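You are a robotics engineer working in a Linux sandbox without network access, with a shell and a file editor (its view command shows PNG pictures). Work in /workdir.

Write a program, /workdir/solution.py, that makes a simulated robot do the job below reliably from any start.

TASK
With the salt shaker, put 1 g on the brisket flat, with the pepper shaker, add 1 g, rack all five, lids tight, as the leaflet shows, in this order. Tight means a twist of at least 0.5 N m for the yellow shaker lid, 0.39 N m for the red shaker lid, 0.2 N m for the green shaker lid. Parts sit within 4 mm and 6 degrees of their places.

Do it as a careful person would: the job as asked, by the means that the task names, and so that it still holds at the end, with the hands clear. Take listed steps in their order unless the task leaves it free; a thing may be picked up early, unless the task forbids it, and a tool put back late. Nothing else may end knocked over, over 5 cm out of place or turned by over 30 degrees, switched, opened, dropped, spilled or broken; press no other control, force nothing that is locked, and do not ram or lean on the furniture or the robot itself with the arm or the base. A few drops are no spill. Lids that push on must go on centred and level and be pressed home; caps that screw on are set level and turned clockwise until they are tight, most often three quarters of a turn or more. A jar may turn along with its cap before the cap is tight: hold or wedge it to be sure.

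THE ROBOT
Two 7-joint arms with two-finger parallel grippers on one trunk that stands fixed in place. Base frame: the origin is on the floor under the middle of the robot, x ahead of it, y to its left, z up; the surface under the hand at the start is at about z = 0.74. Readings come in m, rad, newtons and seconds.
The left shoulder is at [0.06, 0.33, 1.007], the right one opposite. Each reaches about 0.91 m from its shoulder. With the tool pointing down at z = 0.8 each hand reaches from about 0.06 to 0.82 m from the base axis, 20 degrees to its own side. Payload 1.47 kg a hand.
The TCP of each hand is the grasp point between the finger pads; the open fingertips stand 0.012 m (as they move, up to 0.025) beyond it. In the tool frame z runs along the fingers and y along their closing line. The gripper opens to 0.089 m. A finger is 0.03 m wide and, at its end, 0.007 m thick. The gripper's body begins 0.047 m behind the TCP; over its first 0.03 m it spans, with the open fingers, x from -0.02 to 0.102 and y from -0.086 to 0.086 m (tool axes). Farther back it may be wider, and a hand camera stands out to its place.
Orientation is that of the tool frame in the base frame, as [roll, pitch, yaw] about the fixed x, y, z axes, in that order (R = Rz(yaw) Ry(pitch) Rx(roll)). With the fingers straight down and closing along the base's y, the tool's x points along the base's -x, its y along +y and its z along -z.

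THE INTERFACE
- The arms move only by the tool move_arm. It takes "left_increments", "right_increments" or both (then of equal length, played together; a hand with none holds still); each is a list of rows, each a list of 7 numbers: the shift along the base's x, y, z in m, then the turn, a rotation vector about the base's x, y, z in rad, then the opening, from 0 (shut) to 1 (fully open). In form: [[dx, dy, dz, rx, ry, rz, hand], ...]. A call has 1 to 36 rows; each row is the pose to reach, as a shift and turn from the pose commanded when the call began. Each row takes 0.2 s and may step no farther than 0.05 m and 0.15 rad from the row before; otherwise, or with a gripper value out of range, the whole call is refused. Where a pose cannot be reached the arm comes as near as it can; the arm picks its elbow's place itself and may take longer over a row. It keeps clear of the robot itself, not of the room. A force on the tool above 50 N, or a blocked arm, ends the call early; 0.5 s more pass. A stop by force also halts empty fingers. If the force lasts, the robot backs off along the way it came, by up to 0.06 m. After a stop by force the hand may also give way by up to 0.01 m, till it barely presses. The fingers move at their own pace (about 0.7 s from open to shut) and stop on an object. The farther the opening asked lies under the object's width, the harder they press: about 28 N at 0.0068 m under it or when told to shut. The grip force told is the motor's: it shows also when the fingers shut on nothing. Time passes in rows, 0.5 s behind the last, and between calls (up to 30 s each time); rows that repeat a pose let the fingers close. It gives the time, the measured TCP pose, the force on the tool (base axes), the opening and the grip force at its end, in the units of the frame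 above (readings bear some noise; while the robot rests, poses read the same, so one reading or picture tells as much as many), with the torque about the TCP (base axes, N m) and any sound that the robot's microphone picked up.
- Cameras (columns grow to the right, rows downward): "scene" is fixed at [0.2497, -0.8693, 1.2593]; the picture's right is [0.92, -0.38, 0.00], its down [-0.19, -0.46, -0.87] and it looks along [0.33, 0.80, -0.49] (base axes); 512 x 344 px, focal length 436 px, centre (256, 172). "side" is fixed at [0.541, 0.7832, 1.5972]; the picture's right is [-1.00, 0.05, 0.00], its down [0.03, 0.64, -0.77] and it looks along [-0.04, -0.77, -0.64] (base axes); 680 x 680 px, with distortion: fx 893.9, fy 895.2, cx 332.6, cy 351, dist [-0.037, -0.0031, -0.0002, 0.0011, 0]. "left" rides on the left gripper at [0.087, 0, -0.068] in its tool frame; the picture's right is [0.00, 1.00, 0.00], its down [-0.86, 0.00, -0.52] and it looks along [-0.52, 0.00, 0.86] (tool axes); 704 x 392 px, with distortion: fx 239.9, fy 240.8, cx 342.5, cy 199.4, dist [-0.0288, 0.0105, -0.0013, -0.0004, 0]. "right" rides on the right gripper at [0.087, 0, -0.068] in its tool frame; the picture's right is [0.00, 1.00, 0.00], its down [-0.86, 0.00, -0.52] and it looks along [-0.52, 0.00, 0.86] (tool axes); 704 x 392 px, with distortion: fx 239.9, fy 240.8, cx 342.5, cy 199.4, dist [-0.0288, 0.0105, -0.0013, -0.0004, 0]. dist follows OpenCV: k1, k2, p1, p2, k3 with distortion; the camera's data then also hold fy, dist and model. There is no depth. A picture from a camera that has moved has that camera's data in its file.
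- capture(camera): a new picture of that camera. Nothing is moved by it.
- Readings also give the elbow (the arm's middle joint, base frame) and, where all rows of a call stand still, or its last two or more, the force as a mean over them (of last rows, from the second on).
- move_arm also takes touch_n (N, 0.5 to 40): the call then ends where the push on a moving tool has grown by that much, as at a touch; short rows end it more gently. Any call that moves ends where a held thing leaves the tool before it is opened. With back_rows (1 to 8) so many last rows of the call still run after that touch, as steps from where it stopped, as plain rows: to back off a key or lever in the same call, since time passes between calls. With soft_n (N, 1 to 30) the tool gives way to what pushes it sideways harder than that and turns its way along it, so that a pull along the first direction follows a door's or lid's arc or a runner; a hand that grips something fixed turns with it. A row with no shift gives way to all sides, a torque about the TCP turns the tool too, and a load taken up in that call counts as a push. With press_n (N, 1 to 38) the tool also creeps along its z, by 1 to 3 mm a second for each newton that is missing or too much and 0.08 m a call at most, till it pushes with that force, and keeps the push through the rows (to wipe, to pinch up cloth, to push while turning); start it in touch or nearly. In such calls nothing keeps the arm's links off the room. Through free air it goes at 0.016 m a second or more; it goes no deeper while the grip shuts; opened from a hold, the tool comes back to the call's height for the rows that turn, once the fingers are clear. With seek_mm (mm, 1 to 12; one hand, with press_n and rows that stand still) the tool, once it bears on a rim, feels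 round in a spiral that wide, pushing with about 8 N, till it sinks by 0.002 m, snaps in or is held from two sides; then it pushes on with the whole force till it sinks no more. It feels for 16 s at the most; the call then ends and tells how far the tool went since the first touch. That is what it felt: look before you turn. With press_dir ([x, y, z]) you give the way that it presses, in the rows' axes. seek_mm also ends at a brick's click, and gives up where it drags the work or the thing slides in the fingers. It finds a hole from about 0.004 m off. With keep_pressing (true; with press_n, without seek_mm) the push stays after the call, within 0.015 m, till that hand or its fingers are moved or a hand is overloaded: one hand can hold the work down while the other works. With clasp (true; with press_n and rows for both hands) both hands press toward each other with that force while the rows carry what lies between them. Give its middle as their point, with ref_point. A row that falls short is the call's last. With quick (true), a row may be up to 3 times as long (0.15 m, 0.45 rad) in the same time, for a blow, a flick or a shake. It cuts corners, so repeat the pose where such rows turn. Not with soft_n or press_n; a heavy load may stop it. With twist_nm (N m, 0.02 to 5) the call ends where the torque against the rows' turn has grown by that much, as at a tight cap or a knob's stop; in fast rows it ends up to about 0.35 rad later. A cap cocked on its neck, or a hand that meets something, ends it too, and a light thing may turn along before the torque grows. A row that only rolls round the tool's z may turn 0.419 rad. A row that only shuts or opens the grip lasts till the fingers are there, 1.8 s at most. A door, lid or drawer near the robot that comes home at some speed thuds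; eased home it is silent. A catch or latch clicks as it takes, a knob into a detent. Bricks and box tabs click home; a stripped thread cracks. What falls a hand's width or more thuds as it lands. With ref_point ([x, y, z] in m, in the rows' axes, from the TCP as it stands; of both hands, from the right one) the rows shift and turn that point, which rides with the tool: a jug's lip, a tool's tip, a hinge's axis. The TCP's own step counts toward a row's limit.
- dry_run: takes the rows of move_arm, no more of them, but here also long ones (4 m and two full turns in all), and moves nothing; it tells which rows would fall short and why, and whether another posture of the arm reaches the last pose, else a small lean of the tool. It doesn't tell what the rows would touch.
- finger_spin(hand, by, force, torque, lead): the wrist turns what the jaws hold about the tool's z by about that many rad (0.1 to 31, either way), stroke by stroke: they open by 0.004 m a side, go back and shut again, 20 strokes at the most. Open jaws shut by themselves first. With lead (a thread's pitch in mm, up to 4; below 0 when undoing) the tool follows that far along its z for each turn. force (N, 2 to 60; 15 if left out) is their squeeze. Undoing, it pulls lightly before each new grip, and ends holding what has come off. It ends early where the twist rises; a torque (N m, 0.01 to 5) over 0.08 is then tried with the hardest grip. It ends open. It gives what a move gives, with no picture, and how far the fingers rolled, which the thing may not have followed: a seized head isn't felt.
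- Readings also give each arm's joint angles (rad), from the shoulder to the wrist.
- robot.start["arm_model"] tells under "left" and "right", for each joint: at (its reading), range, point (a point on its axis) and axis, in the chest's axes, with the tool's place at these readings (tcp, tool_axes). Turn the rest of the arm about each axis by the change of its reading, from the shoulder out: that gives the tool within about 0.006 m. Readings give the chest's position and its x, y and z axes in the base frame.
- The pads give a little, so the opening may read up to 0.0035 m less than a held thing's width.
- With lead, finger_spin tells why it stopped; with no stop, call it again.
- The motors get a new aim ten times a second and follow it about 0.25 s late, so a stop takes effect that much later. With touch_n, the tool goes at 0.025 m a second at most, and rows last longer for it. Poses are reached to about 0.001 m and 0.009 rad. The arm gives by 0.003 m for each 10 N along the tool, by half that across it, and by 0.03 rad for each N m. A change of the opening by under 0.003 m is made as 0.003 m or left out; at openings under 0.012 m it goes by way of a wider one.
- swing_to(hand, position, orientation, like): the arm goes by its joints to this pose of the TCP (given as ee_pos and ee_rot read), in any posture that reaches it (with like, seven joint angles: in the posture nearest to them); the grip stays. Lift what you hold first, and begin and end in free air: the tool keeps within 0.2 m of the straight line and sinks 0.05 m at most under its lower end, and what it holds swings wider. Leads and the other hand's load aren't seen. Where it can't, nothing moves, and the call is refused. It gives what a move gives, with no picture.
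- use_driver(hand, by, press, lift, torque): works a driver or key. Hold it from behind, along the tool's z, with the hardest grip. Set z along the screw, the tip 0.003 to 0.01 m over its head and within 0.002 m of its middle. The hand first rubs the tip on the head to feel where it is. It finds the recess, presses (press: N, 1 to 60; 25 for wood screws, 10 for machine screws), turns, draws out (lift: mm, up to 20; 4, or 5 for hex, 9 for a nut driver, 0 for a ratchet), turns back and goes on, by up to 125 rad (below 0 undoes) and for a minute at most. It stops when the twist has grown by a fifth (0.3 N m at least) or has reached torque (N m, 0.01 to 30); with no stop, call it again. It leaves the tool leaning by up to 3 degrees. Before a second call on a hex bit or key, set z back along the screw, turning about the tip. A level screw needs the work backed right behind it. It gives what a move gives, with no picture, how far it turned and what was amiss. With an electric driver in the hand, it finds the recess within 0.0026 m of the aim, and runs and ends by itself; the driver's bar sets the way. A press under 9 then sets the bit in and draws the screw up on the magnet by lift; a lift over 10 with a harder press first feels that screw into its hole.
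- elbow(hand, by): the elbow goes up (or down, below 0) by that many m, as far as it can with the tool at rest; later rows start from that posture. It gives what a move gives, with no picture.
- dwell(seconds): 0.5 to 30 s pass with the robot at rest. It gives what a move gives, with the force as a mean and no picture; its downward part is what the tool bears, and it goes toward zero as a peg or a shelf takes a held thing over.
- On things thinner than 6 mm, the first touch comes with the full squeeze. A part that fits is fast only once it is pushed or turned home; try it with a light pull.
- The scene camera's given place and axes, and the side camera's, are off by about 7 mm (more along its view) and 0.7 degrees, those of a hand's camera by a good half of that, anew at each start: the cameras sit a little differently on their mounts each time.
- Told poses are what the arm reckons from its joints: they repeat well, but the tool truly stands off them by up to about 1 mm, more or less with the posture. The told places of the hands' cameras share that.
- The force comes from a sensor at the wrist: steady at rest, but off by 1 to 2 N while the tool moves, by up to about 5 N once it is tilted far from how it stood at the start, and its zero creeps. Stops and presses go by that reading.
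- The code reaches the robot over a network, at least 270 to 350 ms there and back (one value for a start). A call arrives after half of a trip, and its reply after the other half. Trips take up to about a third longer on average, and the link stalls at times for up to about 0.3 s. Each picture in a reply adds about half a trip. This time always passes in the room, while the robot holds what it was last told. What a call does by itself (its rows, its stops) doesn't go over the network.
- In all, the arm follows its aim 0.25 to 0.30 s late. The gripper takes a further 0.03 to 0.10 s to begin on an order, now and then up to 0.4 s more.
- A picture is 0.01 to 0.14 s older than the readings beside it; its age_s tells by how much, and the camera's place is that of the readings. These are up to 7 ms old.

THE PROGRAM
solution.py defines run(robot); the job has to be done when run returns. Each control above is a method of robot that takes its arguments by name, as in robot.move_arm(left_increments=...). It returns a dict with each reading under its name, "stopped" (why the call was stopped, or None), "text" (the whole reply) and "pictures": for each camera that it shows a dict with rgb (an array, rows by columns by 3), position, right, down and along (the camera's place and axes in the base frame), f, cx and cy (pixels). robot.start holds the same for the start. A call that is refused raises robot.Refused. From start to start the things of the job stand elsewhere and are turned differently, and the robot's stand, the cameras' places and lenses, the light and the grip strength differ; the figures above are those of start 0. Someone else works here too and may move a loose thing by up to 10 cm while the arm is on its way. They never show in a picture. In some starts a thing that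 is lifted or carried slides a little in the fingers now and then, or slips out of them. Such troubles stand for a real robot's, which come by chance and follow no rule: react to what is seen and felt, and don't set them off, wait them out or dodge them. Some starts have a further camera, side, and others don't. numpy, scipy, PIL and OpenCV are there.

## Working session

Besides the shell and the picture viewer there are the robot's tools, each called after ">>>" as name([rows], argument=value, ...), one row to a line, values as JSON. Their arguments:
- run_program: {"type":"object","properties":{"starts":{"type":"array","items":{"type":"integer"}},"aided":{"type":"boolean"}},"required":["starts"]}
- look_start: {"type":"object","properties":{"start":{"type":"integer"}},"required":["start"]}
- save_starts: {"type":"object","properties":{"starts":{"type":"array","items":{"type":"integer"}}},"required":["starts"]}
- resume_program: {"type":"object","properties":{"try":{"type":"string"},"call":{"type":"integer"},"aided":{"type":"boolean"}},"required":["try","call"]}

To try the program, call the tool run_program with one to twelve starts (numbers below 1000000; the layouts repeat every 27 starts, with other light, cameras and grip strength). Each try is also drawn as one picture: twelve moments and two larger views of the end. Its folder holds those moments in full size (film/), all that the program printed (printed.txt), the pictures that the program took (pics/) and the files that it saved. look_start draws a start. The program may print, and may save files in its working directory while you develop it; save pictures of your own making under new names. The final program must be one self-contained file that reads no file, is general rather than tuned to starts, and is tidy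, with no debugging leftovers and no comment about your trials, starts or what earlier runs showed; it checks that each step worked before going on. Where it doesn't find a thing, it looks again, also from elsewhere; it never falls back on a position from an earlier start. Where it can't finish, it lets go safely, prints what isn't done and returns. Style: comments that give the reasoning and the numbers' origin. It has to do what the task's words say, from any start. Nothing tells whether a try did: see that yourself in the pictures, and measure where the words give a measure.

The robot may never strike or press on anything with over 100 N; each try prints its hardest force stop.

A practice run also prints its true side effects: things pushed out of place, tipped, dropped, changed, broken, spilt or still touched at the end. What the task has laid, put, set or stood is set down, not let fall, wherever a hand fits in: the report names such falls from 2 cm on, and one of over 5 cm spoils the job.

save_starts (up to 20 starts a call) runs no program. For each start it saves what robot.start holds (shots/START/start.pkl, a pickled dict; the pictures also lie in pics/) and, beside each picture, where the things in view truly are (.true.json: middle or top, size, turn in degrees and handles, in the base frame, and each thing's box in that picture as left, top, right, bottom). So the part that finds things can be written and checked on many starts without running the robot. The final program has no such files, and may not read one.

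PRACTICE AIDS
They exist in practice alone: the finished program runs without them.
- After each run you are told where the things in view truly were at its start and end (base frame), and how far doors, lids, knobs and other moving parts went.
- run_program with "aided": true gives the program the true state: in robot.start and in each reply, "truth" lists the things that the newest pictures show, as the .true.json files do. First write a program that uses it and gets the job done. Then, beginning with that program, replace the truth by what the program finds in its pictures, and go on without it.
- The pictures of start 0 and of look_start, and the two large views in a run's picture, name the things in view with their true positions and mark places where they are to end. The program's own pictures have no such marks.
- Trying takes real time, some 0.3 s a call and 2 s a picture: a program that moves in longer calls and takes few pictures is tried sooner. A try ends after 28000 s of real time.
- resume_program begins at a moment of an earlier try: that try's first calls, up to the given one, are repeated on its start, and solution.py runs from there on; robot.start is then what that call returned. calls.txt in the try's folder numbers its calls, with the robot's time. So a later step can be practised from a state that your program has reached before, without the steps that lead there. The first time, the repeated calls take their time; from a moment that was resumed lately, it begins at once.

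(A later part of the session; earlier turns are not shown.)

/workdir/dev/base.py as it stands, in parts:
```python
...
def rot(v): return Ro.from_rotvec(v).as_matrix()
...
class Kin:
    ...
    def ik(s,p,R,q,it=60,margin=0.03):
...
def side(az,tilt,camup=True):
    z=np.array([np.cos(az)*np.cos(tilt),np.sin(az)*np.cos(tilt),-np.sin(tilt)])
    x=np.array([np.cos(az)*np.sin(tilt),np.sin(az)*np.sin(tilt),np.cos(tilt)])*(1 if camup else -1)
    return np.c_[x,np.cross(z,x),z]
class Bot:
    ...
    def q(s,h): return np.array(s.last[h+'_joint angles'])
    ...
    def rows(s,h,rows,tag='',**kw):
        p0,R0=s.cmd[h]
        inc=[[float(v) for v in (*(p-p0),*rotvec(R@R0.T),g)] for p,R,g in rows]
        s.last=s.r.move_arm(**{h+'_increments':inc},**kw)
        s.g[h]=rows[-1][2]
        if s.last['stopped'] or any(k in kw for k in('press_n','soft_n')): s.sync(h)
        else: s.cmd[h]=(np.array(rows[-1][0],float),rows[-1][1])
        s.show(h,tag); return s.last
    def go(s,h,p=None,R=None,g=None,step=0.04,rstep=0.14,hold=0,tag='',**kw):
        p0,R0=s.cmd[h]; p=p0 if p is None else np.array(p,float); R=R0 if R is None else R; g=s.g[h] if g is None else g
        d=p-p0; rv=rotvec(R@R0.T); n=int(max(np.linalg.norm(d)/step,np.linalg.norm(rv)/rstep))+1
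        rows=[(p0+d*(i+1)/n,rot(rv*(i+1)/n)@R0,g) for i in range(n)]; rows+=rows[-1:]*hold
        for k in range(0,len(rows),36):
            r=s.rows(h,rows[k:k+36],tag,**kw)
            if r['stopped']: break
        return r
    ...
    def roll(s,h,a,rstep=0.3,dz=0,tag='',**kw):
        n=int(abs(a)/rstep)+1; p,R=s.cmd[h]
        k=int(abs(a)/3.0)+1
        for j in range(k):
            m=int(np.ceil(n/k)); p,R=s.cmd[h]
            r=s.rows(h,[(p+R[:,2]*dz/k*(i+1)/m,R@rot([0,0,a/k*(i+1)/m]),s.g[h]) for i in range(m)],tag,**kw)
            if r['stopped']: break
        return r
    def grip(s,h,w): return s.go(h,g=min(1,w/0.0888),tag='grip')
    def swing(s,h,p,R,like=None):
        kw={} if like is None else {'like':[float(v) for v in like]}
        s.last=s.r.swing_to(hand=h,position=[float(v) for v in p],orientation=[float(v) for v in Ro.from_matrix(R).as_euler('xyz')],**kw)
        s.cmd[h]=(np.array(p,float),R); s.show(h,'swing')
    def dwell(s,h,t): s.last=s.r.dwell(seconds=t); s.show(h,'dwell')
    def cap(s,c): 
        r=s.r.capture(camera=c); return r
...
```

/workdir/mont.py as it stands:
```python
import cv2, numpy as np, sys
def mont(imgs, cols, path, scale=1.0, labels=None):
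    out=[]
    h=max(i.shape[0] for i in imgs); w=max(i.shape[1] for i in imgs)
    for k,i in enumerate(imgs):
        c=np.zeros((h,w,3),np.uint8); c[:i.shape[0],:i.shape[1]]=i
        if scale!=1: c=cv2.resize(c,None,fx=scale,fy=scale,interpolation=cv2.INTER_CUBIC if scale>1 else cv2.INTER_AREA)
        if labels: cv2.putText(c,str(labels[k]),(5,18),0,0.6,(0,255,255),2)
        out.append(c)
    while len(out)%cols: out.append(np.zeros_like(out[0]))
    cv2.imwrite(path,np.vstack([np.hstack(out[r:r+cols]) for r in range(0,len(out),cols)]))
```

View /workdir/v/a.png

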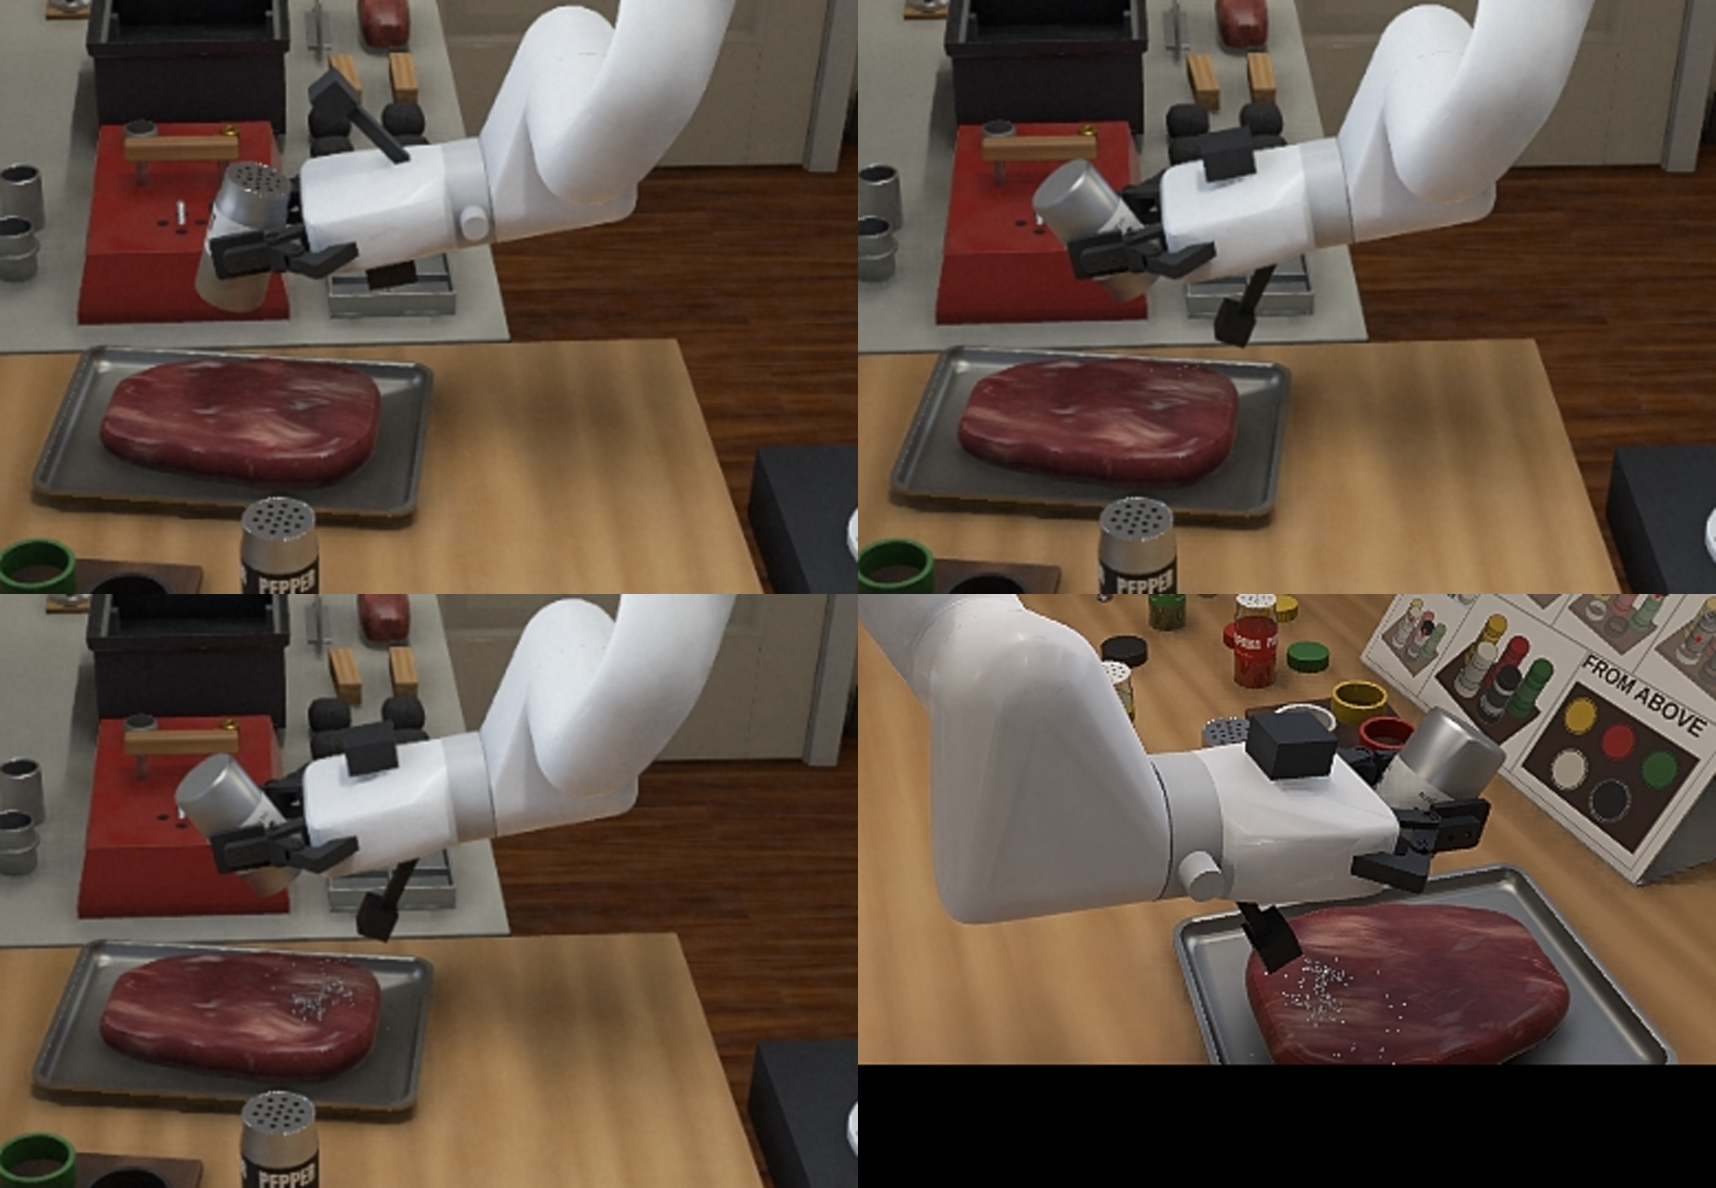

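```bash
cd /workdir/dev; cat ../runs/005_start0/calls.txt | tr '\n' ';'; cat > e2.py <<'E'
def run(robot):
    b=Bot(robot); h='right'
    R2=side(np.radians(-30),np.radians(0))
    b.go(h,[0.45,-0.55,0.92],R2)
    b.go(h,[0.40,-0.62,0.92],side(np.radians(-60),np.radians(0)))
    b.go(h,[0.39,-0.50,0.92],side(np.radians(-60),np.radians(0)))
    b.dwell(h,2);b.dwell(h,20)
    b.roll(h,np.pi if b.q(h)[6]<0 else -np.pi)
    b.dwell(h,2);b.dwell(h,20)
    p,R=b.cmd[h]
    for k in range(5):
        rows=[]
        for i in range(8): rows+=[(p+[0,0,0.05],R,0)]*2+[(p,R,0)]*2
        b.rows(h,rows,quick=True)
        b.dwell(h,2);b.dwell(h,20)
    b.cap('scene');b.cap('side')
E
cat base.py e2.py > ../solution.py
```

```text
1 2.8 s swing_to;2 4.2 s move_arm;3 4.5 s capture;4 6.5 s move_arm;5 8.7 s move_arm;6 9.0 s capture;7 9.5 s capture;8 11.3 s move_arm;9 14.1 s dwell;10 16.3 s move_arm;11 16.6 s capture;12 18.9 s move_arm;13 20.9 s move_arm;14 24.7 s dwell;15 25.0 s capture;16 25.5 s capture;17 26.0 s capture;18 30.2 s move_arm;19 30.5 s capture;20 31.0 s capture;21 31.4 s capture;
```

>>> resume_program(try="005_start0", call=9)

```text
start 0: the program crashed; ended at 45 s after 6 calls; force stops 0; side effects: se salt is still touched; picture: runs/006_start0/film.png
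truly, at the start (base frame, m): salt shaker middle [0.45, -0.261, 0.787], turned 135.0 degrees; brisket flat middle [0.555, -0.491, 0.761]; pepper shaker middle [0.537, -0.258, 0.787], turned 74.0 degrees; spice caddy middle [0.682, -0.221, 0.757], turned -99.0 degrees; garlic shaker middle [0.472, -0.127, 0.79], turned -164.0 degrees; paprika shaker middle [0.669, -0.034, 0.79], turned 176.0 degrees; thyme shaker middle [0.631, 0.137, 0.79], turned 157.0 degrees; white shaker lid middle [0.462, -0.021, 0.748], turned -75.0 degrees; black shaker lid middle [0.554, 0.075, 0.748], turned -86.0 degrees; yellow shaker lid middle [0.772, 0.112, 0.748], turned -88.0 degrees; red shaker lid middle [0.698, 0.059, 0.748], turned -106.0 degrees; green shaker lid middle [0.743, -0.019, 0.748], turned -89.0 degrees; zucchini slice middle [0.598, 0.63, 0.76], turned 7.0 degrees; skewer pan middle [0.613, 0.48, 0.752], turned -90.0 degrees; white prep board middle [0.635, 0.705, 0.744], turned -90.0 degrees; onion slice middle [0.745, 0.63, 0.761], turned 41.0 degrees
truly, at the end (base frame, m): salt shaker middle [0.432, -0.575, 0.917], turned 45.0 degrees; brisket flat middle [0.555, -0.491, 0.761]; pepper shaker middle [0.537, -0.258, 0.787], turned 74.0 degrees; spice caddy middle [0.682, -0.221, 0.757], turned -99.0 degrees; garlic shaker middle [0.472, -0.127, 0.79], turned -164.0 degrees; paprika shaker middle [0.669, -0.034, 0.79], turned 176.0 degrees; thyme shaker middle [0.631, 0.137, 0.79], turned 157.0 degrees; white shaker lid middle [0.462, -0.021, 0.748], turned -75.0 degrees; black shaker lid middle [0.554, 0.075, 0.748], turned -86.0 degrees; yellow shaker lid middle [0.772, 0.112, 0.748], turned -88.0 degrees; red shaker lid middle [0.698, 0.059, 0.748],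 turned -106.0 degrees; green shaker lid middle [0.743, -0.019, 0.748], turned -89.0 degrees; small sheet pan middle [0.563, -0.491, 0.749], turned -99.0 degrees; zucchini slice middle [0.598, 0.63, 0.76], turned 7.0 degrees; charcoal basket middle [0.432, -0.755, 0.77], turned 0.0 degrees; skewer pan middle [0.613, 0.48, 0.752], turned -90.0 degrees
 r t 18.7 p [0.4498, -0.5492, 0.9195] F [-0.3, 0.3, -1.6] M [0.02, 0.05, -0.01] w 0.0499 27.6 q [1.3, -1.8, -1.95, 2.83, -0.42, -1.53, -1.67]  
 r t 20.0 p [0.4314, -0.5773, 0.9198] F [-0.6, 0.3, -1.8] M [0.01, 0.02, 0.04] w 0.0499 28.1 q [1.3, -2.02, -1.87, 2.79, -0.46, -1.66, -1.89]  ['right hand out of reach, approached as far as the arm can: row 2 (row 2: joint 2, 6 at its end (1 is at the shoulder); short by 0.01 m and 0.07 rad)']
 r t 21.0 p [0.4312, -0.5742, 0.9192] F [-0.6, 0.2, -1.7] M [0.02, 0.04, 0.03] w 0.0499 27.7 q [1.29, -2.02, -1.89, 2.8, -0.48, -1.65, -1.88]  ['right hand out of reach, approached as far as the arm can: row 1 (row 1: joint 2, 6 at its end (1 is at the shoulder); short by 0.027 m and 0.0 rad)']
dwell r t 23.8 p [0.4313, -0.5742, 0.9192] F [-0.39, 0.24, -1.66] M [0.02, 0.04, 0.02] w 0.0499 27.7 q [1.29, -2.02, -1.89, 2.8, -0.48, -1.65, -1.88]  
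dwell r t 44.6 p [0.4313, -0.5742, 0.9192] F [-0.43, 0.26, -1.72] M [0.01, 0.03, 0.01] w 0.0499 28.1 q [1.29, -2.02, -1.89, 2.8, -0.48, -1.65, -1.88]  
Traceback (most recent call last):
  File "solution.py", line 94, in run
    b.roll(h,np.pi if b.q(h)[6]<0 else -np.pi)
    ~~~~~~^^^^^^^^^^^^^^^^^^^^^^^^^^^^^^^^^^^^
  File "solution.py", line 73, in roll
    r=s.rows(h,[(p+R[:,2]*dz/k*(i+1)/m,R@rot([0,0,a/k*(i+1)/m]),s.g[h]) for i in range(m)],tag,**kw)
  File "solution.py", line 54, in rows
    s.last=s.r.move_arm(**{h+'_increments':inc},**kw)
           ~~~~~~~~~~~~^^^^^^^^^^^^^^^^^^^^^^^^^^^^^^
Refused: row 1 steps farther than a row can; nothing moved
```

```bash
cd /workdir/dev; sed -i "s/if s.last\['stopped'\] or any/if s.last['stopped'] or 'out of reach' in s.last['text'] or any/" base.py; cat > e2.py <<'E'
def run(robot):
    b=Bot(robot); h='right'
    b.go(h,[0.60,-0.06,0.965],side(np.radians(25),np.radians(10)))
    b.dwell(h,2);b.dwell(h,20)
    b.roll(h,np.pi if b.q(h)[6]<0 else -np.pi)
    b.dwell(h,2);b.dwell(h,20)
    p,R=b.cmd[h]
    for k in range(5):
        rows=[]
        for i in range(8): rows+=[(p+[0,0,0.05],R,0)]*2+[(p,R,0)]*2
        b.rows(h,rows,quick=True)
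        b.dwell(h,2);b.dwell(h,20)
    b.cap('scene');b.cap('side')
E
cat base.py e2.py > ../solution.py
```

```text
(no output)
```

>>> resume_program(try="005_start0", call=9)

```text
start 0: the program ran to its end; ended at 224 s after 24 calls; force stops 0; side effects: se salt is still touched; picture: runs/007_start0/film.png
truly, at the start (base frame, m): salt shaker middle [0.45, -0.261, 0.787], turned 135.0 degrees; brisket flat middle [0.555, -0.491, 0.761]; pepper shaker middle [0.537, -0.258, 0.787], turned 74.0 degrees; spice caddy middle [0.682, -0.221, 0.757], turned -99.0 degrees; garlic shaker middle [0.472, -0.127, 0.79], turned -164.0 degrees; paprika shaker middle [0.669, -0.034, 0.79], turned 176.0 degrees; thyme shaker middle [0.631, 0.137, 0.79], turned 157.0 degrees; white shaker lid middle [0.462, -0.021, 0.748], turned -75.0 degrees; black shaker lid middle [0.554, 0.075, 0.748], turned -86.0 degrees; yellow shaker lid middle [0.772, 0.112, 0.748], turned -88.0 degrees; red shaker lid middle [0.698, 0.059, 0.748], turned -106.0 degrees; green shaker lid middle [0.743, -0.019, 0.748], turned -89.0 degrees; zucchini slice middle [0.598, 0.63, 0.76], turned 7.0 degrees; skewer pan middle [0.613, 0.48, 0.752], turned -90.0 degrees; white prep board middle [0.635, 0.705, 0.744], turned -90.0 degrees; onion slice middle [0.745, 0.63, 0.761], turned 41.0 degrees
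truly, at the end (base frame, m): salt shaker middle [0.602, -0.059, 0.968], turned -61.0 degrees; brisket flat middle [0.555, -0.491, 0.761]; pepper shaker middle [0.537, -0.258, 0.787], turned 74.0 degrees; spice caddy middle [0.682, -0.221, 0.757], turned -99.0 degrees; garlic shaker middle [0.472, -0.127, 0.79], turned -164.0 degrees; paprika shaker middle [0.669, -0.034, 0.79], turned 176.0 degrees; thyme shaker middle [0.631, 0.137, 0.79], turned 157.0 degrees; white shaker lid middle [0.462, -0.021, 0.748], turned -75.0 degrees; black shaker lid middle [0.554, 0.075, 0.748], turned -86.0 degrees; yellow shaker lid middle [0.772, 0.112, 0.748], turned -88.0 degrees; red shaker lid middle [0.698, 0.059, 0.748], turned -106.0 degrees; green shaker lid middle [0.743, -0.019, 0.748], turned -89.0 degrees; zucchini slice middle [0.598, 0.63, 0.76], turned 7.0 degrees; skewer pan middle [0.613, 0.48, 0.752], turned -90.0 degrees; white prep board middle [0.635, 0.705, 0.744], turned -90.0 degrees; onion slice middle [0.745, 0.63, 0.761], turned 41.0 degrees
] F [-0.23, 0.33, -1.6] M [-0.04, 0.06, -0.05] w 0.0499 27.8 q [2.58, -1.69, -1.49, 2.32, 0.19, -1.34, 1.38]  
dwell r t 69.1 p [0.6009, -0.0596, 0.9647] F [-0.26, 0.37, -1.62] M [-0.04, 0.03, -0.07] w 0.0499 28.0 q [2.58, -1.69, -1.49, 2.32, 0.19, -1.34, 1.38]  
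 r t 76.3 p [0.5994, -0.0591, 0.9646] F [0.0, 0.6, -1.5] M [-0.06, 0.06, -0.09] w 0.0499 27.6 q [2.58, -1.68, -1.49, 2.32, 0.19, -1.34, 1.39]  
dwell r t 79.1 p [0.5996, -0.0592, 0.9649] F [-0.01, 0.49, -1.45] M [-0.05, 0.06, -0.06] w 0.0499 26.9 q [2.58, -1.68, -1.49, 2.32, 0.19, -1.34, 1.39]  
dwell r t 99.9 p [0.5996, -0.0592, 0.9649] F [0.03, 0.46, -1.44] M [-0.05, 0.07, -0.06] w 0.0499 28.1 q [2.58, -1.68, -1.49, 2.32, 0.19, -1.34, 1.39]  
 r t 107.2 p [0.5999, -0.0594, 0.9655] F [0.0, 0.5, -1.7] M [-0.04, 0.03, -0.09] w 0.0499 27.3 q [2.58, -1.67, -1.5, 2.32, 0.19, -1.34, 1.4]  
dwell r t 110.0 p [0.6, -0.0594, 0.9652] F [-0.01, 0.46, -1.58] M [-0.04, 0.05, -0.07] w 0.0499 27.7 q [2.58, -1.67, -1.5, 2.32, 0.19, -1.34, 1.4]  
dwell r t 130.8 p [0.6, -0.0594, 0.9652] F [-0.04, 0.45, -1.56] M [-0.05, 0.06, -0.06] w 0.0499 27.8 q [2.58, -1.67, -1.5, 2.32, 0.19, -1.34, 1.4]  
 r t 138.0 p [0.6005, -0.0593, 0.9654] F [-0.1, 0.3, -1.5] M [-0.04, 0.05, -0.04] w 0.0499 27.6 q [2.58, -1.67, -1.5, 2.32, 0.19, -1.34, 1.4]  
dwell r t 140.8 p [0.6005, -0.0593, 0.965] F [-0.17, 0.25, -1.55] M [-0.03, 0.03, -0.04] w 0.0499 28.0 q [2.58, -1.67, -1.5, 2.32, 0.19, -1.34, 1.4]  
dwell r t 161.7 p [0.6005, -0.0593, 0.9651] F [-0.19, 0.22, -1.6] M [-0.02, 0.02, -0.04] w 0.0499 28.0 q [2.58, -1.67, -1.5, 2.32, 0.19, -1.34, 1.4]  
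 r t 168.9 p [0.5996, -0.0591, 0.9648] F [-0.1, 0.2, -1.7] M [-0.03, 0.03, -0.03] w 0.0499 27.9 q [2.58, -1.68, -1.49, 2.32, 0.19, -1.35, 1.4]  
dwell r t 171.7 p [0.5997, -0.0592, 0.9649] F [-0.18, 0.14, -1.64] M [-0.03, 0.02, -0.04] w 0.0499 28.0 q [2.58, -1.68, -1.49, 2.32, 0.19, -1.35, 1.39]  
dwell r t 192.5 p [0.5997, -0.0592, 0.9649] F [-0.12, 0.09, -1.63] M [-0.03, 0.03, -0.02] w 0.0499 27.7 q [2.58, -1.68, -1.49, 2.32, 0.19, -1.35, 1.39]  
 r t 199.8 p [0.6002, -0.0598, 0.9652] F [0.2, 0.2, -1.5] M [-0.05, 0.05, -0.02] w 0.0499 28.1 q [2.58, -1.67, -1.5, 2.32, 0.19, -1.34, 1.4]  
dwell r t 202.6 p [0.6003, -0.0597, 0.9647] F [-0.02, 0.26, -1.62] M [-0.04, 0.04, -0.06] w 0.0499 28.1 q [2.58, -1.67, -1.5, 2.32, 0.19, -1.34, 1.4]  
dwell r t 223.4 p [0.6003, -0.0597, 0.9647] F [-0.03, 0.28, -1.64] M [-0.04, 0.03, -0.05] w 0.0499 28.2 q [2.58, -1.67, -1.5, 2.32, 0.19, -1.34, 1.4]
```

```bash
cd /workdir; ls runs/007_start0/pics; cp runs/007_start0/pics/*2[0-9]_side.png v/a.png; python3 -c "
from mont import *
import glob
f=sorted(glob.glob('runs/007_start0/pics/*_side.png'))[-1]; g=sorted(glob.glob('runs/007_start0/pics/*_scene.png'))[-1]
mont([cv2.imread(f)[200:560,60:500],cv2.imread(g)],2,'v/a.png',scale=1.8)"
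```

```text
048_scene.json
048_scene.png
049_side.json
049_side.pngcp: cannot stat 'runs/007_start0/pics/*2[0-9]_side.png': No such file or directory
```

View /workdir/v/a.png

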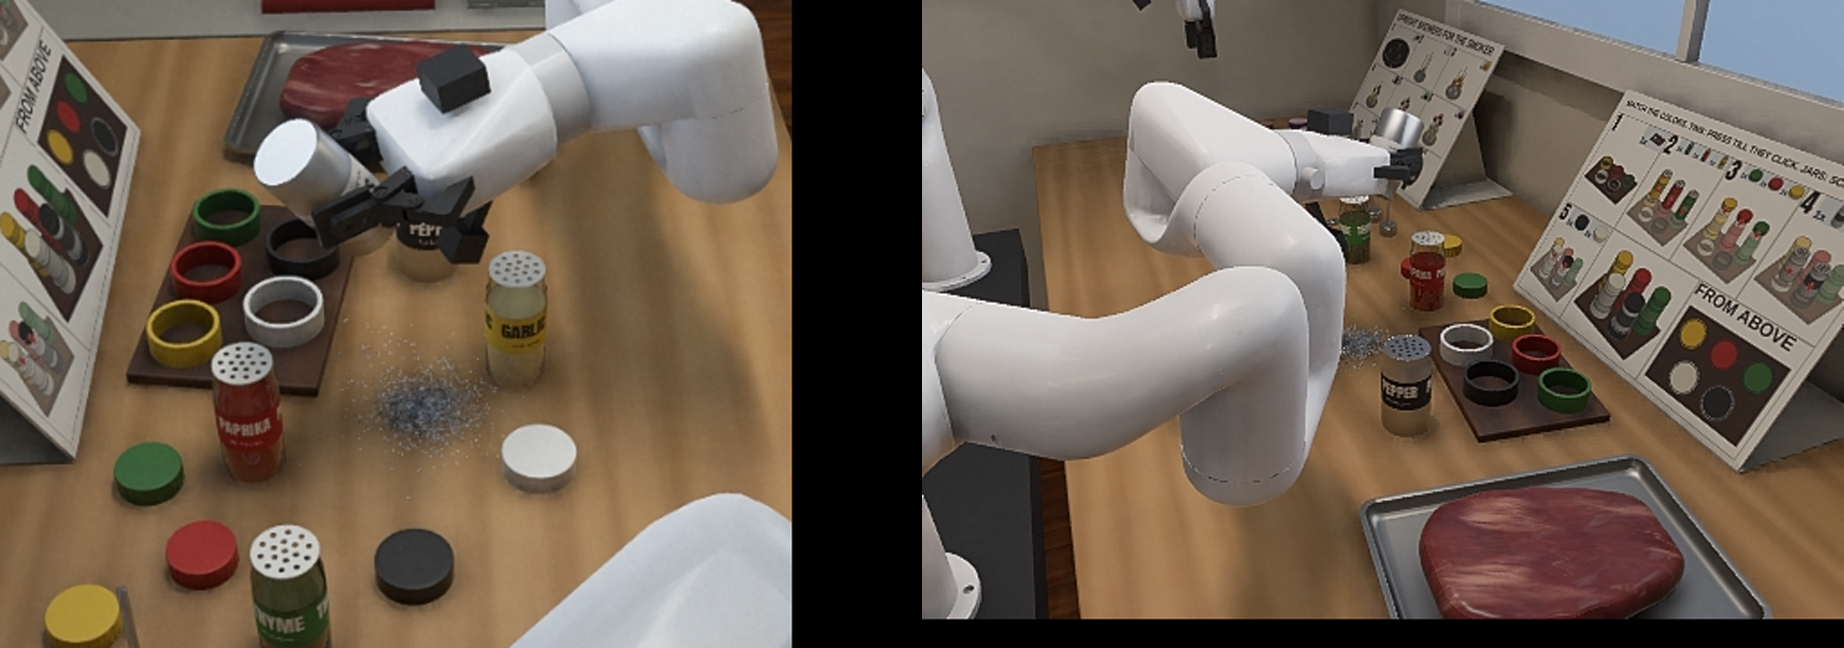

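```bash
cd /workdir/dev; tail -4 ../runs/007_start0/calls.txt; cat > e2.py <<'E'
def run(robot):
    b=Bot(robot); h='right'
    b.show=lambda *a:None
    p,R=b.cmd[h]
    out=[]
    for k in range(48):
        rows=[]
        for i in range(8): rows+=[(p+[0,0,0.05],R,0)]*2+[(p,R,0)]*2
        b.rows(h,rows,quick=True)
        b.dwell(h,1); out.append(b.last['right_mean force'])
        if k%12==11: b.cap('side')
    print(np.array(out).T.tolist())
E
cat base.py e2.py > ../solution.py
```

```text
30 202.6 s dwell
31 223.4 s dwell
32 223.7 s capture
33 224.2 s capture
```

>>> resume_program(try="007_start0", call=31)

```text
start 0: the program crashed; ended at 538 s after 71 calls; force stops 0; side effects: se salt is still touched; picture: runs/008_start0/film.png
truly, at the start (base frame, m): salt shaker middle [0.45, -0.261, 0.787], turned 135.0 degrees; brisket flat middle [0.555, -0.491, 0.761]; pepper shaker middle [0.537, -0.258, 0.787], turned 74.0 degrees; spice caddy middle [0.682, -0.221, 0.757], turned -99.0 degrees; garlic shaker middle [0.472, -0.127, 0.79], turned -164.0 degrees; paprika shaker middle [0.669, -0.034, 0.79], turned 176.0 degrees; thyme shaker middle [0.631, 0.137, 0.79], turned 157.0 degrees; white shaker lid middle [0.462, -0.021, 0.748], turned -75.0 degrees; black shaker lid middle [0.554, 0.075, 0.748], turned -86.0 degrees; yellow shaker lid middle [0.772, 0.112, 0.748], turned -88.0 degrees; red shaker lid middle [0.698, 0.059, 0.748], turned -106.0 degrees; green shaker lid middle [0.743, -0.019, 0.748], turned -89.0 degrees; zucchini slice middle [0.598, 0.63, 0.76], turned 7.0 degrees; skewer pan middle [0.613, 0.48, 0.752], turned -90.0 degrees; white prep board middle [0.635, 0.705, 0.744], turned -90.0 degrees; onion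 slice middle [0.745, 0.63, 0.761], turned 41.0 degrees
truly, at the end (base frame, m): salt shaker middle [0.603, -0.057, 1.018], turned -61.0 degrees; brisket flat middle [0.555, -0.491, 0.761]; pepper shaker middle [0.537, -0.258, 0.787], turned 74.0 degrees; spice caddy middle [0.682, -0.221, 0.757], turned -99.0 degrees; garlic shaker middle [0.472, -0.127, 0.79], turned -164.0 degrees; paprika shaker middle [0.669, -0.034, 0.79], turned 176.0 degrees; thyme shaker middle [0.631, 0.137, 0.79], turned 157.0 degrees; white shaker lid middle [0.462, -0.021, 0.748], turned -75.0 degrees; black shaker lid middle [0.554, 0.075, 0.748], turned -86.0 degrees; yellow shaker lid middle [0.772, 0.112, 0.748], turned -88.0 degrees; red shaker lid middle [0.698, 0.059, 0.748], turned -106.0 degrees; green shaker lid middle [0.743, -0.019, 0.748], turned -89.0 degrees; zucchini slice middle [0.598, 0.63, 0.76], turned 7.0 degrees; skewer pan middle [0.613, 0.48, 0.752], turned -90.0 degrees; white prep board middle [0.635, 0.705, 0.744], turned -90.0 degrees; onion slice middle [0.745, 0.63, 0.761], turned 41.0 degrees
Traceback (most recent call last):
  File "solution.py", line 95, in run
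    b.rows(h,rows,quick=True)
    ~~~~~~^^^^^^^^^^^^^^^^^^^
  File "solution.py", line 54, in rows
    s.last=s.r.move_arm(**{h+'_increments':inc},**kw)
           ~~~~~~~~~~~~^^^^^^^^^^^^^^^^^^^^^^^^^^^^^^
Refused: the controller broke the call off; the robot may have moved
```

```bash
cd /workdir; tail -4 runs/008_start0/calls.txt; ls runs/008_start0/pics runs/008_start0/film; python3 -c "
from mont import *
import glob
mont([cv2.imread(f)[300:500,190:400] for f in sorted(glob.glob('runs/008_start0/pics/*_side.png'))],3,'v/a.png',scale=2.5)"
```

```text
98 521.1 s move_arm
99 522.9 s dwell
100 530.1 s move_arm
101 532.0 s dwell
runs/008_start0/film:
00_11s.png
01_48s.png
02_76s.png
03_131s.png
04_162s.png
05_223s.png
06_258s.png
07_312s.png
08_349s.png
09_421s.png
10_476s.png
11_538s.png

runs/008_start0/pics:
079_side.json
079_side.png
108_side.json
108_side.png
```

View /workdir/v/a.png

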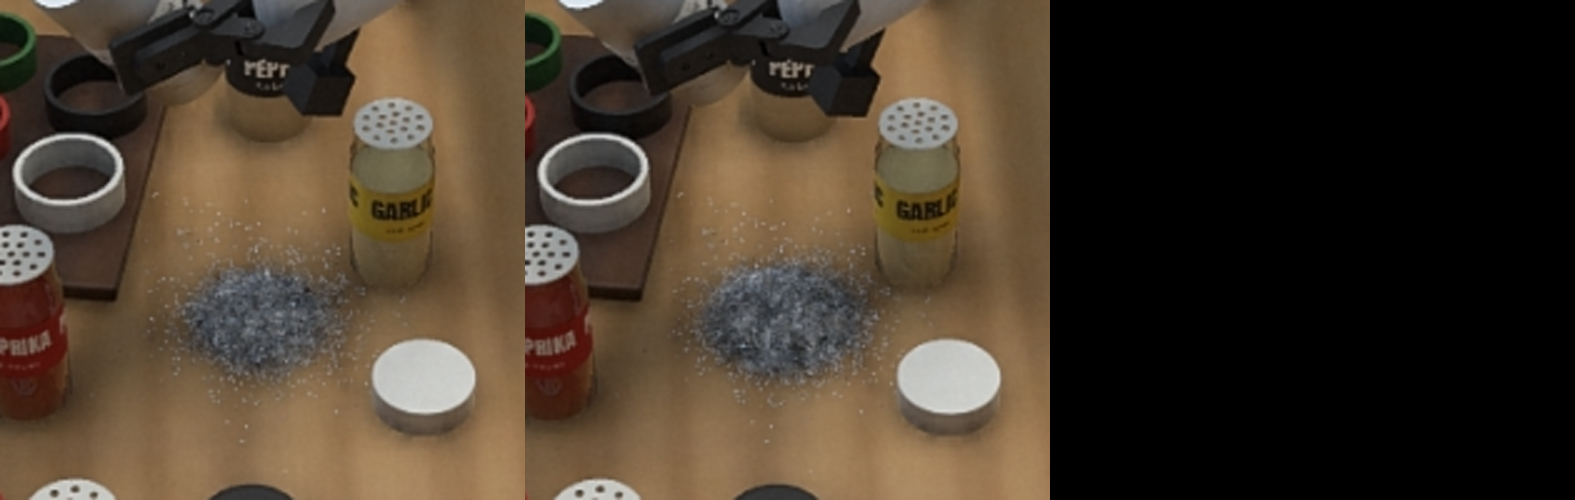

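```bash
cd /workdir/dev; cat >> base.py <<'E'
def weigh(b,h,p,n=4,t=12):
    "p: TCP with the tin standing"
    out=[]
    for k in range(n):
        b.go(h,p+[0,0,0.002],step=0.02,hold=4)
        b.dwell(h,1); b.dwell(h,t); f1=b.last[h+'_mean force']
        b.grip(h,0.06); b.dwell(h,0.5); b.dwell(h,t); f0=b.last[h+'_mean force']
        print('weight',np.round(np.array(f0)-f1,2),f0,f1,flush=True)
        b.go(h,p); b.grip(h,0)
E
cat > e2.py <<'E'
def run(robot):
    b=Bot(robot); h='right'
    b.show=lambda *a:None
    R=side(np.radians(50),np.radians(25)); p=np.array([0.45,-0.261,0.79])
    if b.q(h)[6]>0:
        b.roll(h,-np.pi)
        b.swing(h,p+[0,0,0.17],R,[0.29,-0.4,-0.49,2.8,1.57,0.76,-2.38])
    weigh(b,h,p)
E
cat base.py e2.py > ../solution.py
```

```text
(no output)
```

>>> resume_program(try="005_start0", call=9)

```text
start 0: the program ran to its end; ended at 154 s after 32 calls; force stops 0; side effects: se salt is still touched; picture: runs/009_start0/film.png
truly, at the start (base frame, m): salt shaker middle [0.45, -0.261, 0.787], turned 135.0 degrees; brisket flat middle [0.555, -0.491, 0.761]; pepper shaker middle [0.537, -0.258, 0.787], turned 74.0 degrees; spice caddy middle [0.682, -0.221, 0.757], turned -99.0 degrees; garlic shaker middle [0.472, -0.127, 0.79], turned -164.0 degrees; paprika shaker middle [0.669, -0.034, 0.79], turned 176.0 degrees; thyme shaker middle [0.631, 0.137, 0.79], turned 157.0 degrees; white shaker lid middle [0.462, -0.021, 0.748], turned -75.0 degrees; black shaker lid middle [0.554, 0.075, 0.748], turned -86.0 degrees; yellow shaker lid middle [0.772, 0.112, 0.748], turned -88.0 degrees; red shaker lid middle [0.698, 0.059, 0.748], turned -106.0 degrees; green shaker lid middle [0.743, -0.019, 0.748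], turned -89.0 degrees; zucchini slice middle [0.598, 0.63, 0.76], turned 7.0 degrees; skewer pan middle [0.613, 0.48, 0.752], turned -90.0 degrees; white prep board middle [0.635, 0.705, 0.744], turned -90.0 degrees; onion slice middle [0.745, 0.63, 0.761], turned 41.0 degrees
truly, at the end (base frame, m): salt shaker middle [0.45, -0.261, 0.787], turned 134.0 degrees; brisket flat middle [0.555, -0.491, 0.761]; pepper shaker middle [0.537, -0.258, 0.787], turned 74.0 degrees; spice caddy middle [0.682, -0.221, 0.757], turned -99.0 degrees; garlic shaker middle [0.472, -0.127, 0.79], turned -164.0 degrees; paprika shaker middle [0.669, -0.034, 0.79], turned 176.0 degrees; thyme shaker middle [0.631, 0.137, 0.79], turned 157.0 degrees; white shaker lid middle [0.462, -0.021, 0.748], turned -75.0 degrees; black shaker lid middle [0.554, 0.075, 0.748], turned -86.0 degrees; yellow shaker lid middle [0.772, 0.112, 0.748], turned -88.0 degrees; red shaker lid middle [0.698, 0.059, 0.748], turned -106.0 degrees; green shaker lid middle [0.743, -0.019, 0.748], turned -89.0 degrees; zucchini slice middle [0.598, 0.63, 0.76], turned 7.0 degrees; small sheet pan middle [0.563, -0.491, 0.749], turned -99.0 degrees; skewer pan middle [0.613, 0.48, 0.752], turned -90.0 degrees; white prep board middle [0.635, 0.705, 0.744], turned -90.0 degrees
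weight [-0.08 -0.04  1.71] [-0.03, 0.21, 0.19] [0.05, 0.25, -1.52]
weight [0.08 0.09 1.84] [0.05, 0.32, 0.15] [-0.03, 0.23, -1.69]
weight [ 0.04 -0.02  1.78] [0.24, 0.32, 0.21] [0.2, 0.34, -1.57]
weight [-0.05 -0.03  1.78] [0.12, 0.28, 0.1] [0.17, 0.31, -1.68]
```

```bash
cd /workdir/dev; cat >> base.py <<'E'
SH={'left':np.array([0.06,0.33]),'right':np.array([0.06,-0.33])}
def leaned(az,lean,roll=0):
    "tool pointing down and leaned outward along az; roll 0: camera on the outer/upper side"
    return side(az,np.pi/2-lean)@rot([0,0,roll])
def nat(b,h,p,R):
    d=p[:2]-SH[h]; s=1 if h=='right' else -1
    best=None
    for q7 in (0,-2,2):
        q,e=b.kin[h].ik(p,R,[s*np.arctan2(d[1],d[0]),0.2,0,1.6,0,1.0,q7],150)
        c=e*1000+abs(q[2])+abs(q[4])
        if best is None or c<best[0]: best=(c,q,e)
    return best[1],best[2]
def sw(b,h,p,R):
    p=np.array(p,float); q,e=nat(b,h,p,R); b.swing(h,p,R,q)
E
cat > e3.py <<'E'
def run(robot):
    b=Bot(robot); r=np.radians
    V={'left':[([0.50,0.33,1.02],0,31,0),([0.66,0.25,1.0],-10,31,0),([0.55,0.05,1.0],-30,31,0),([0.62,0.12,0.98],-20,5,90),([0.62,0.15,0.98],-20,5,-90)],
       'right':[([0.56,-0.38,1.02],0,31,0),([0.64,-0.12,1.0],20,31,0),([0.48,-0.05,1.0],35,31,0),([0.58,-0.15,0.98],20,5,90),([0.58,-0.15,0.98],20,5,-90)]}
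    sw(b,'right',[0.45,-0.42,1.05],leaned(0,r(20)))
    for h in ('left','right'):
        for p,az,l,ro in V[h]:
            sw(b,h,p,leaned(r(az),r(l),r(ro))); b.cap(h)
        if h=='left': sw(b,h,[0.42,0.45,1.05],leaned(r(15),r(10)))
E
cat base.py e3.py > ../solution.py
```

```text
(no output)
```

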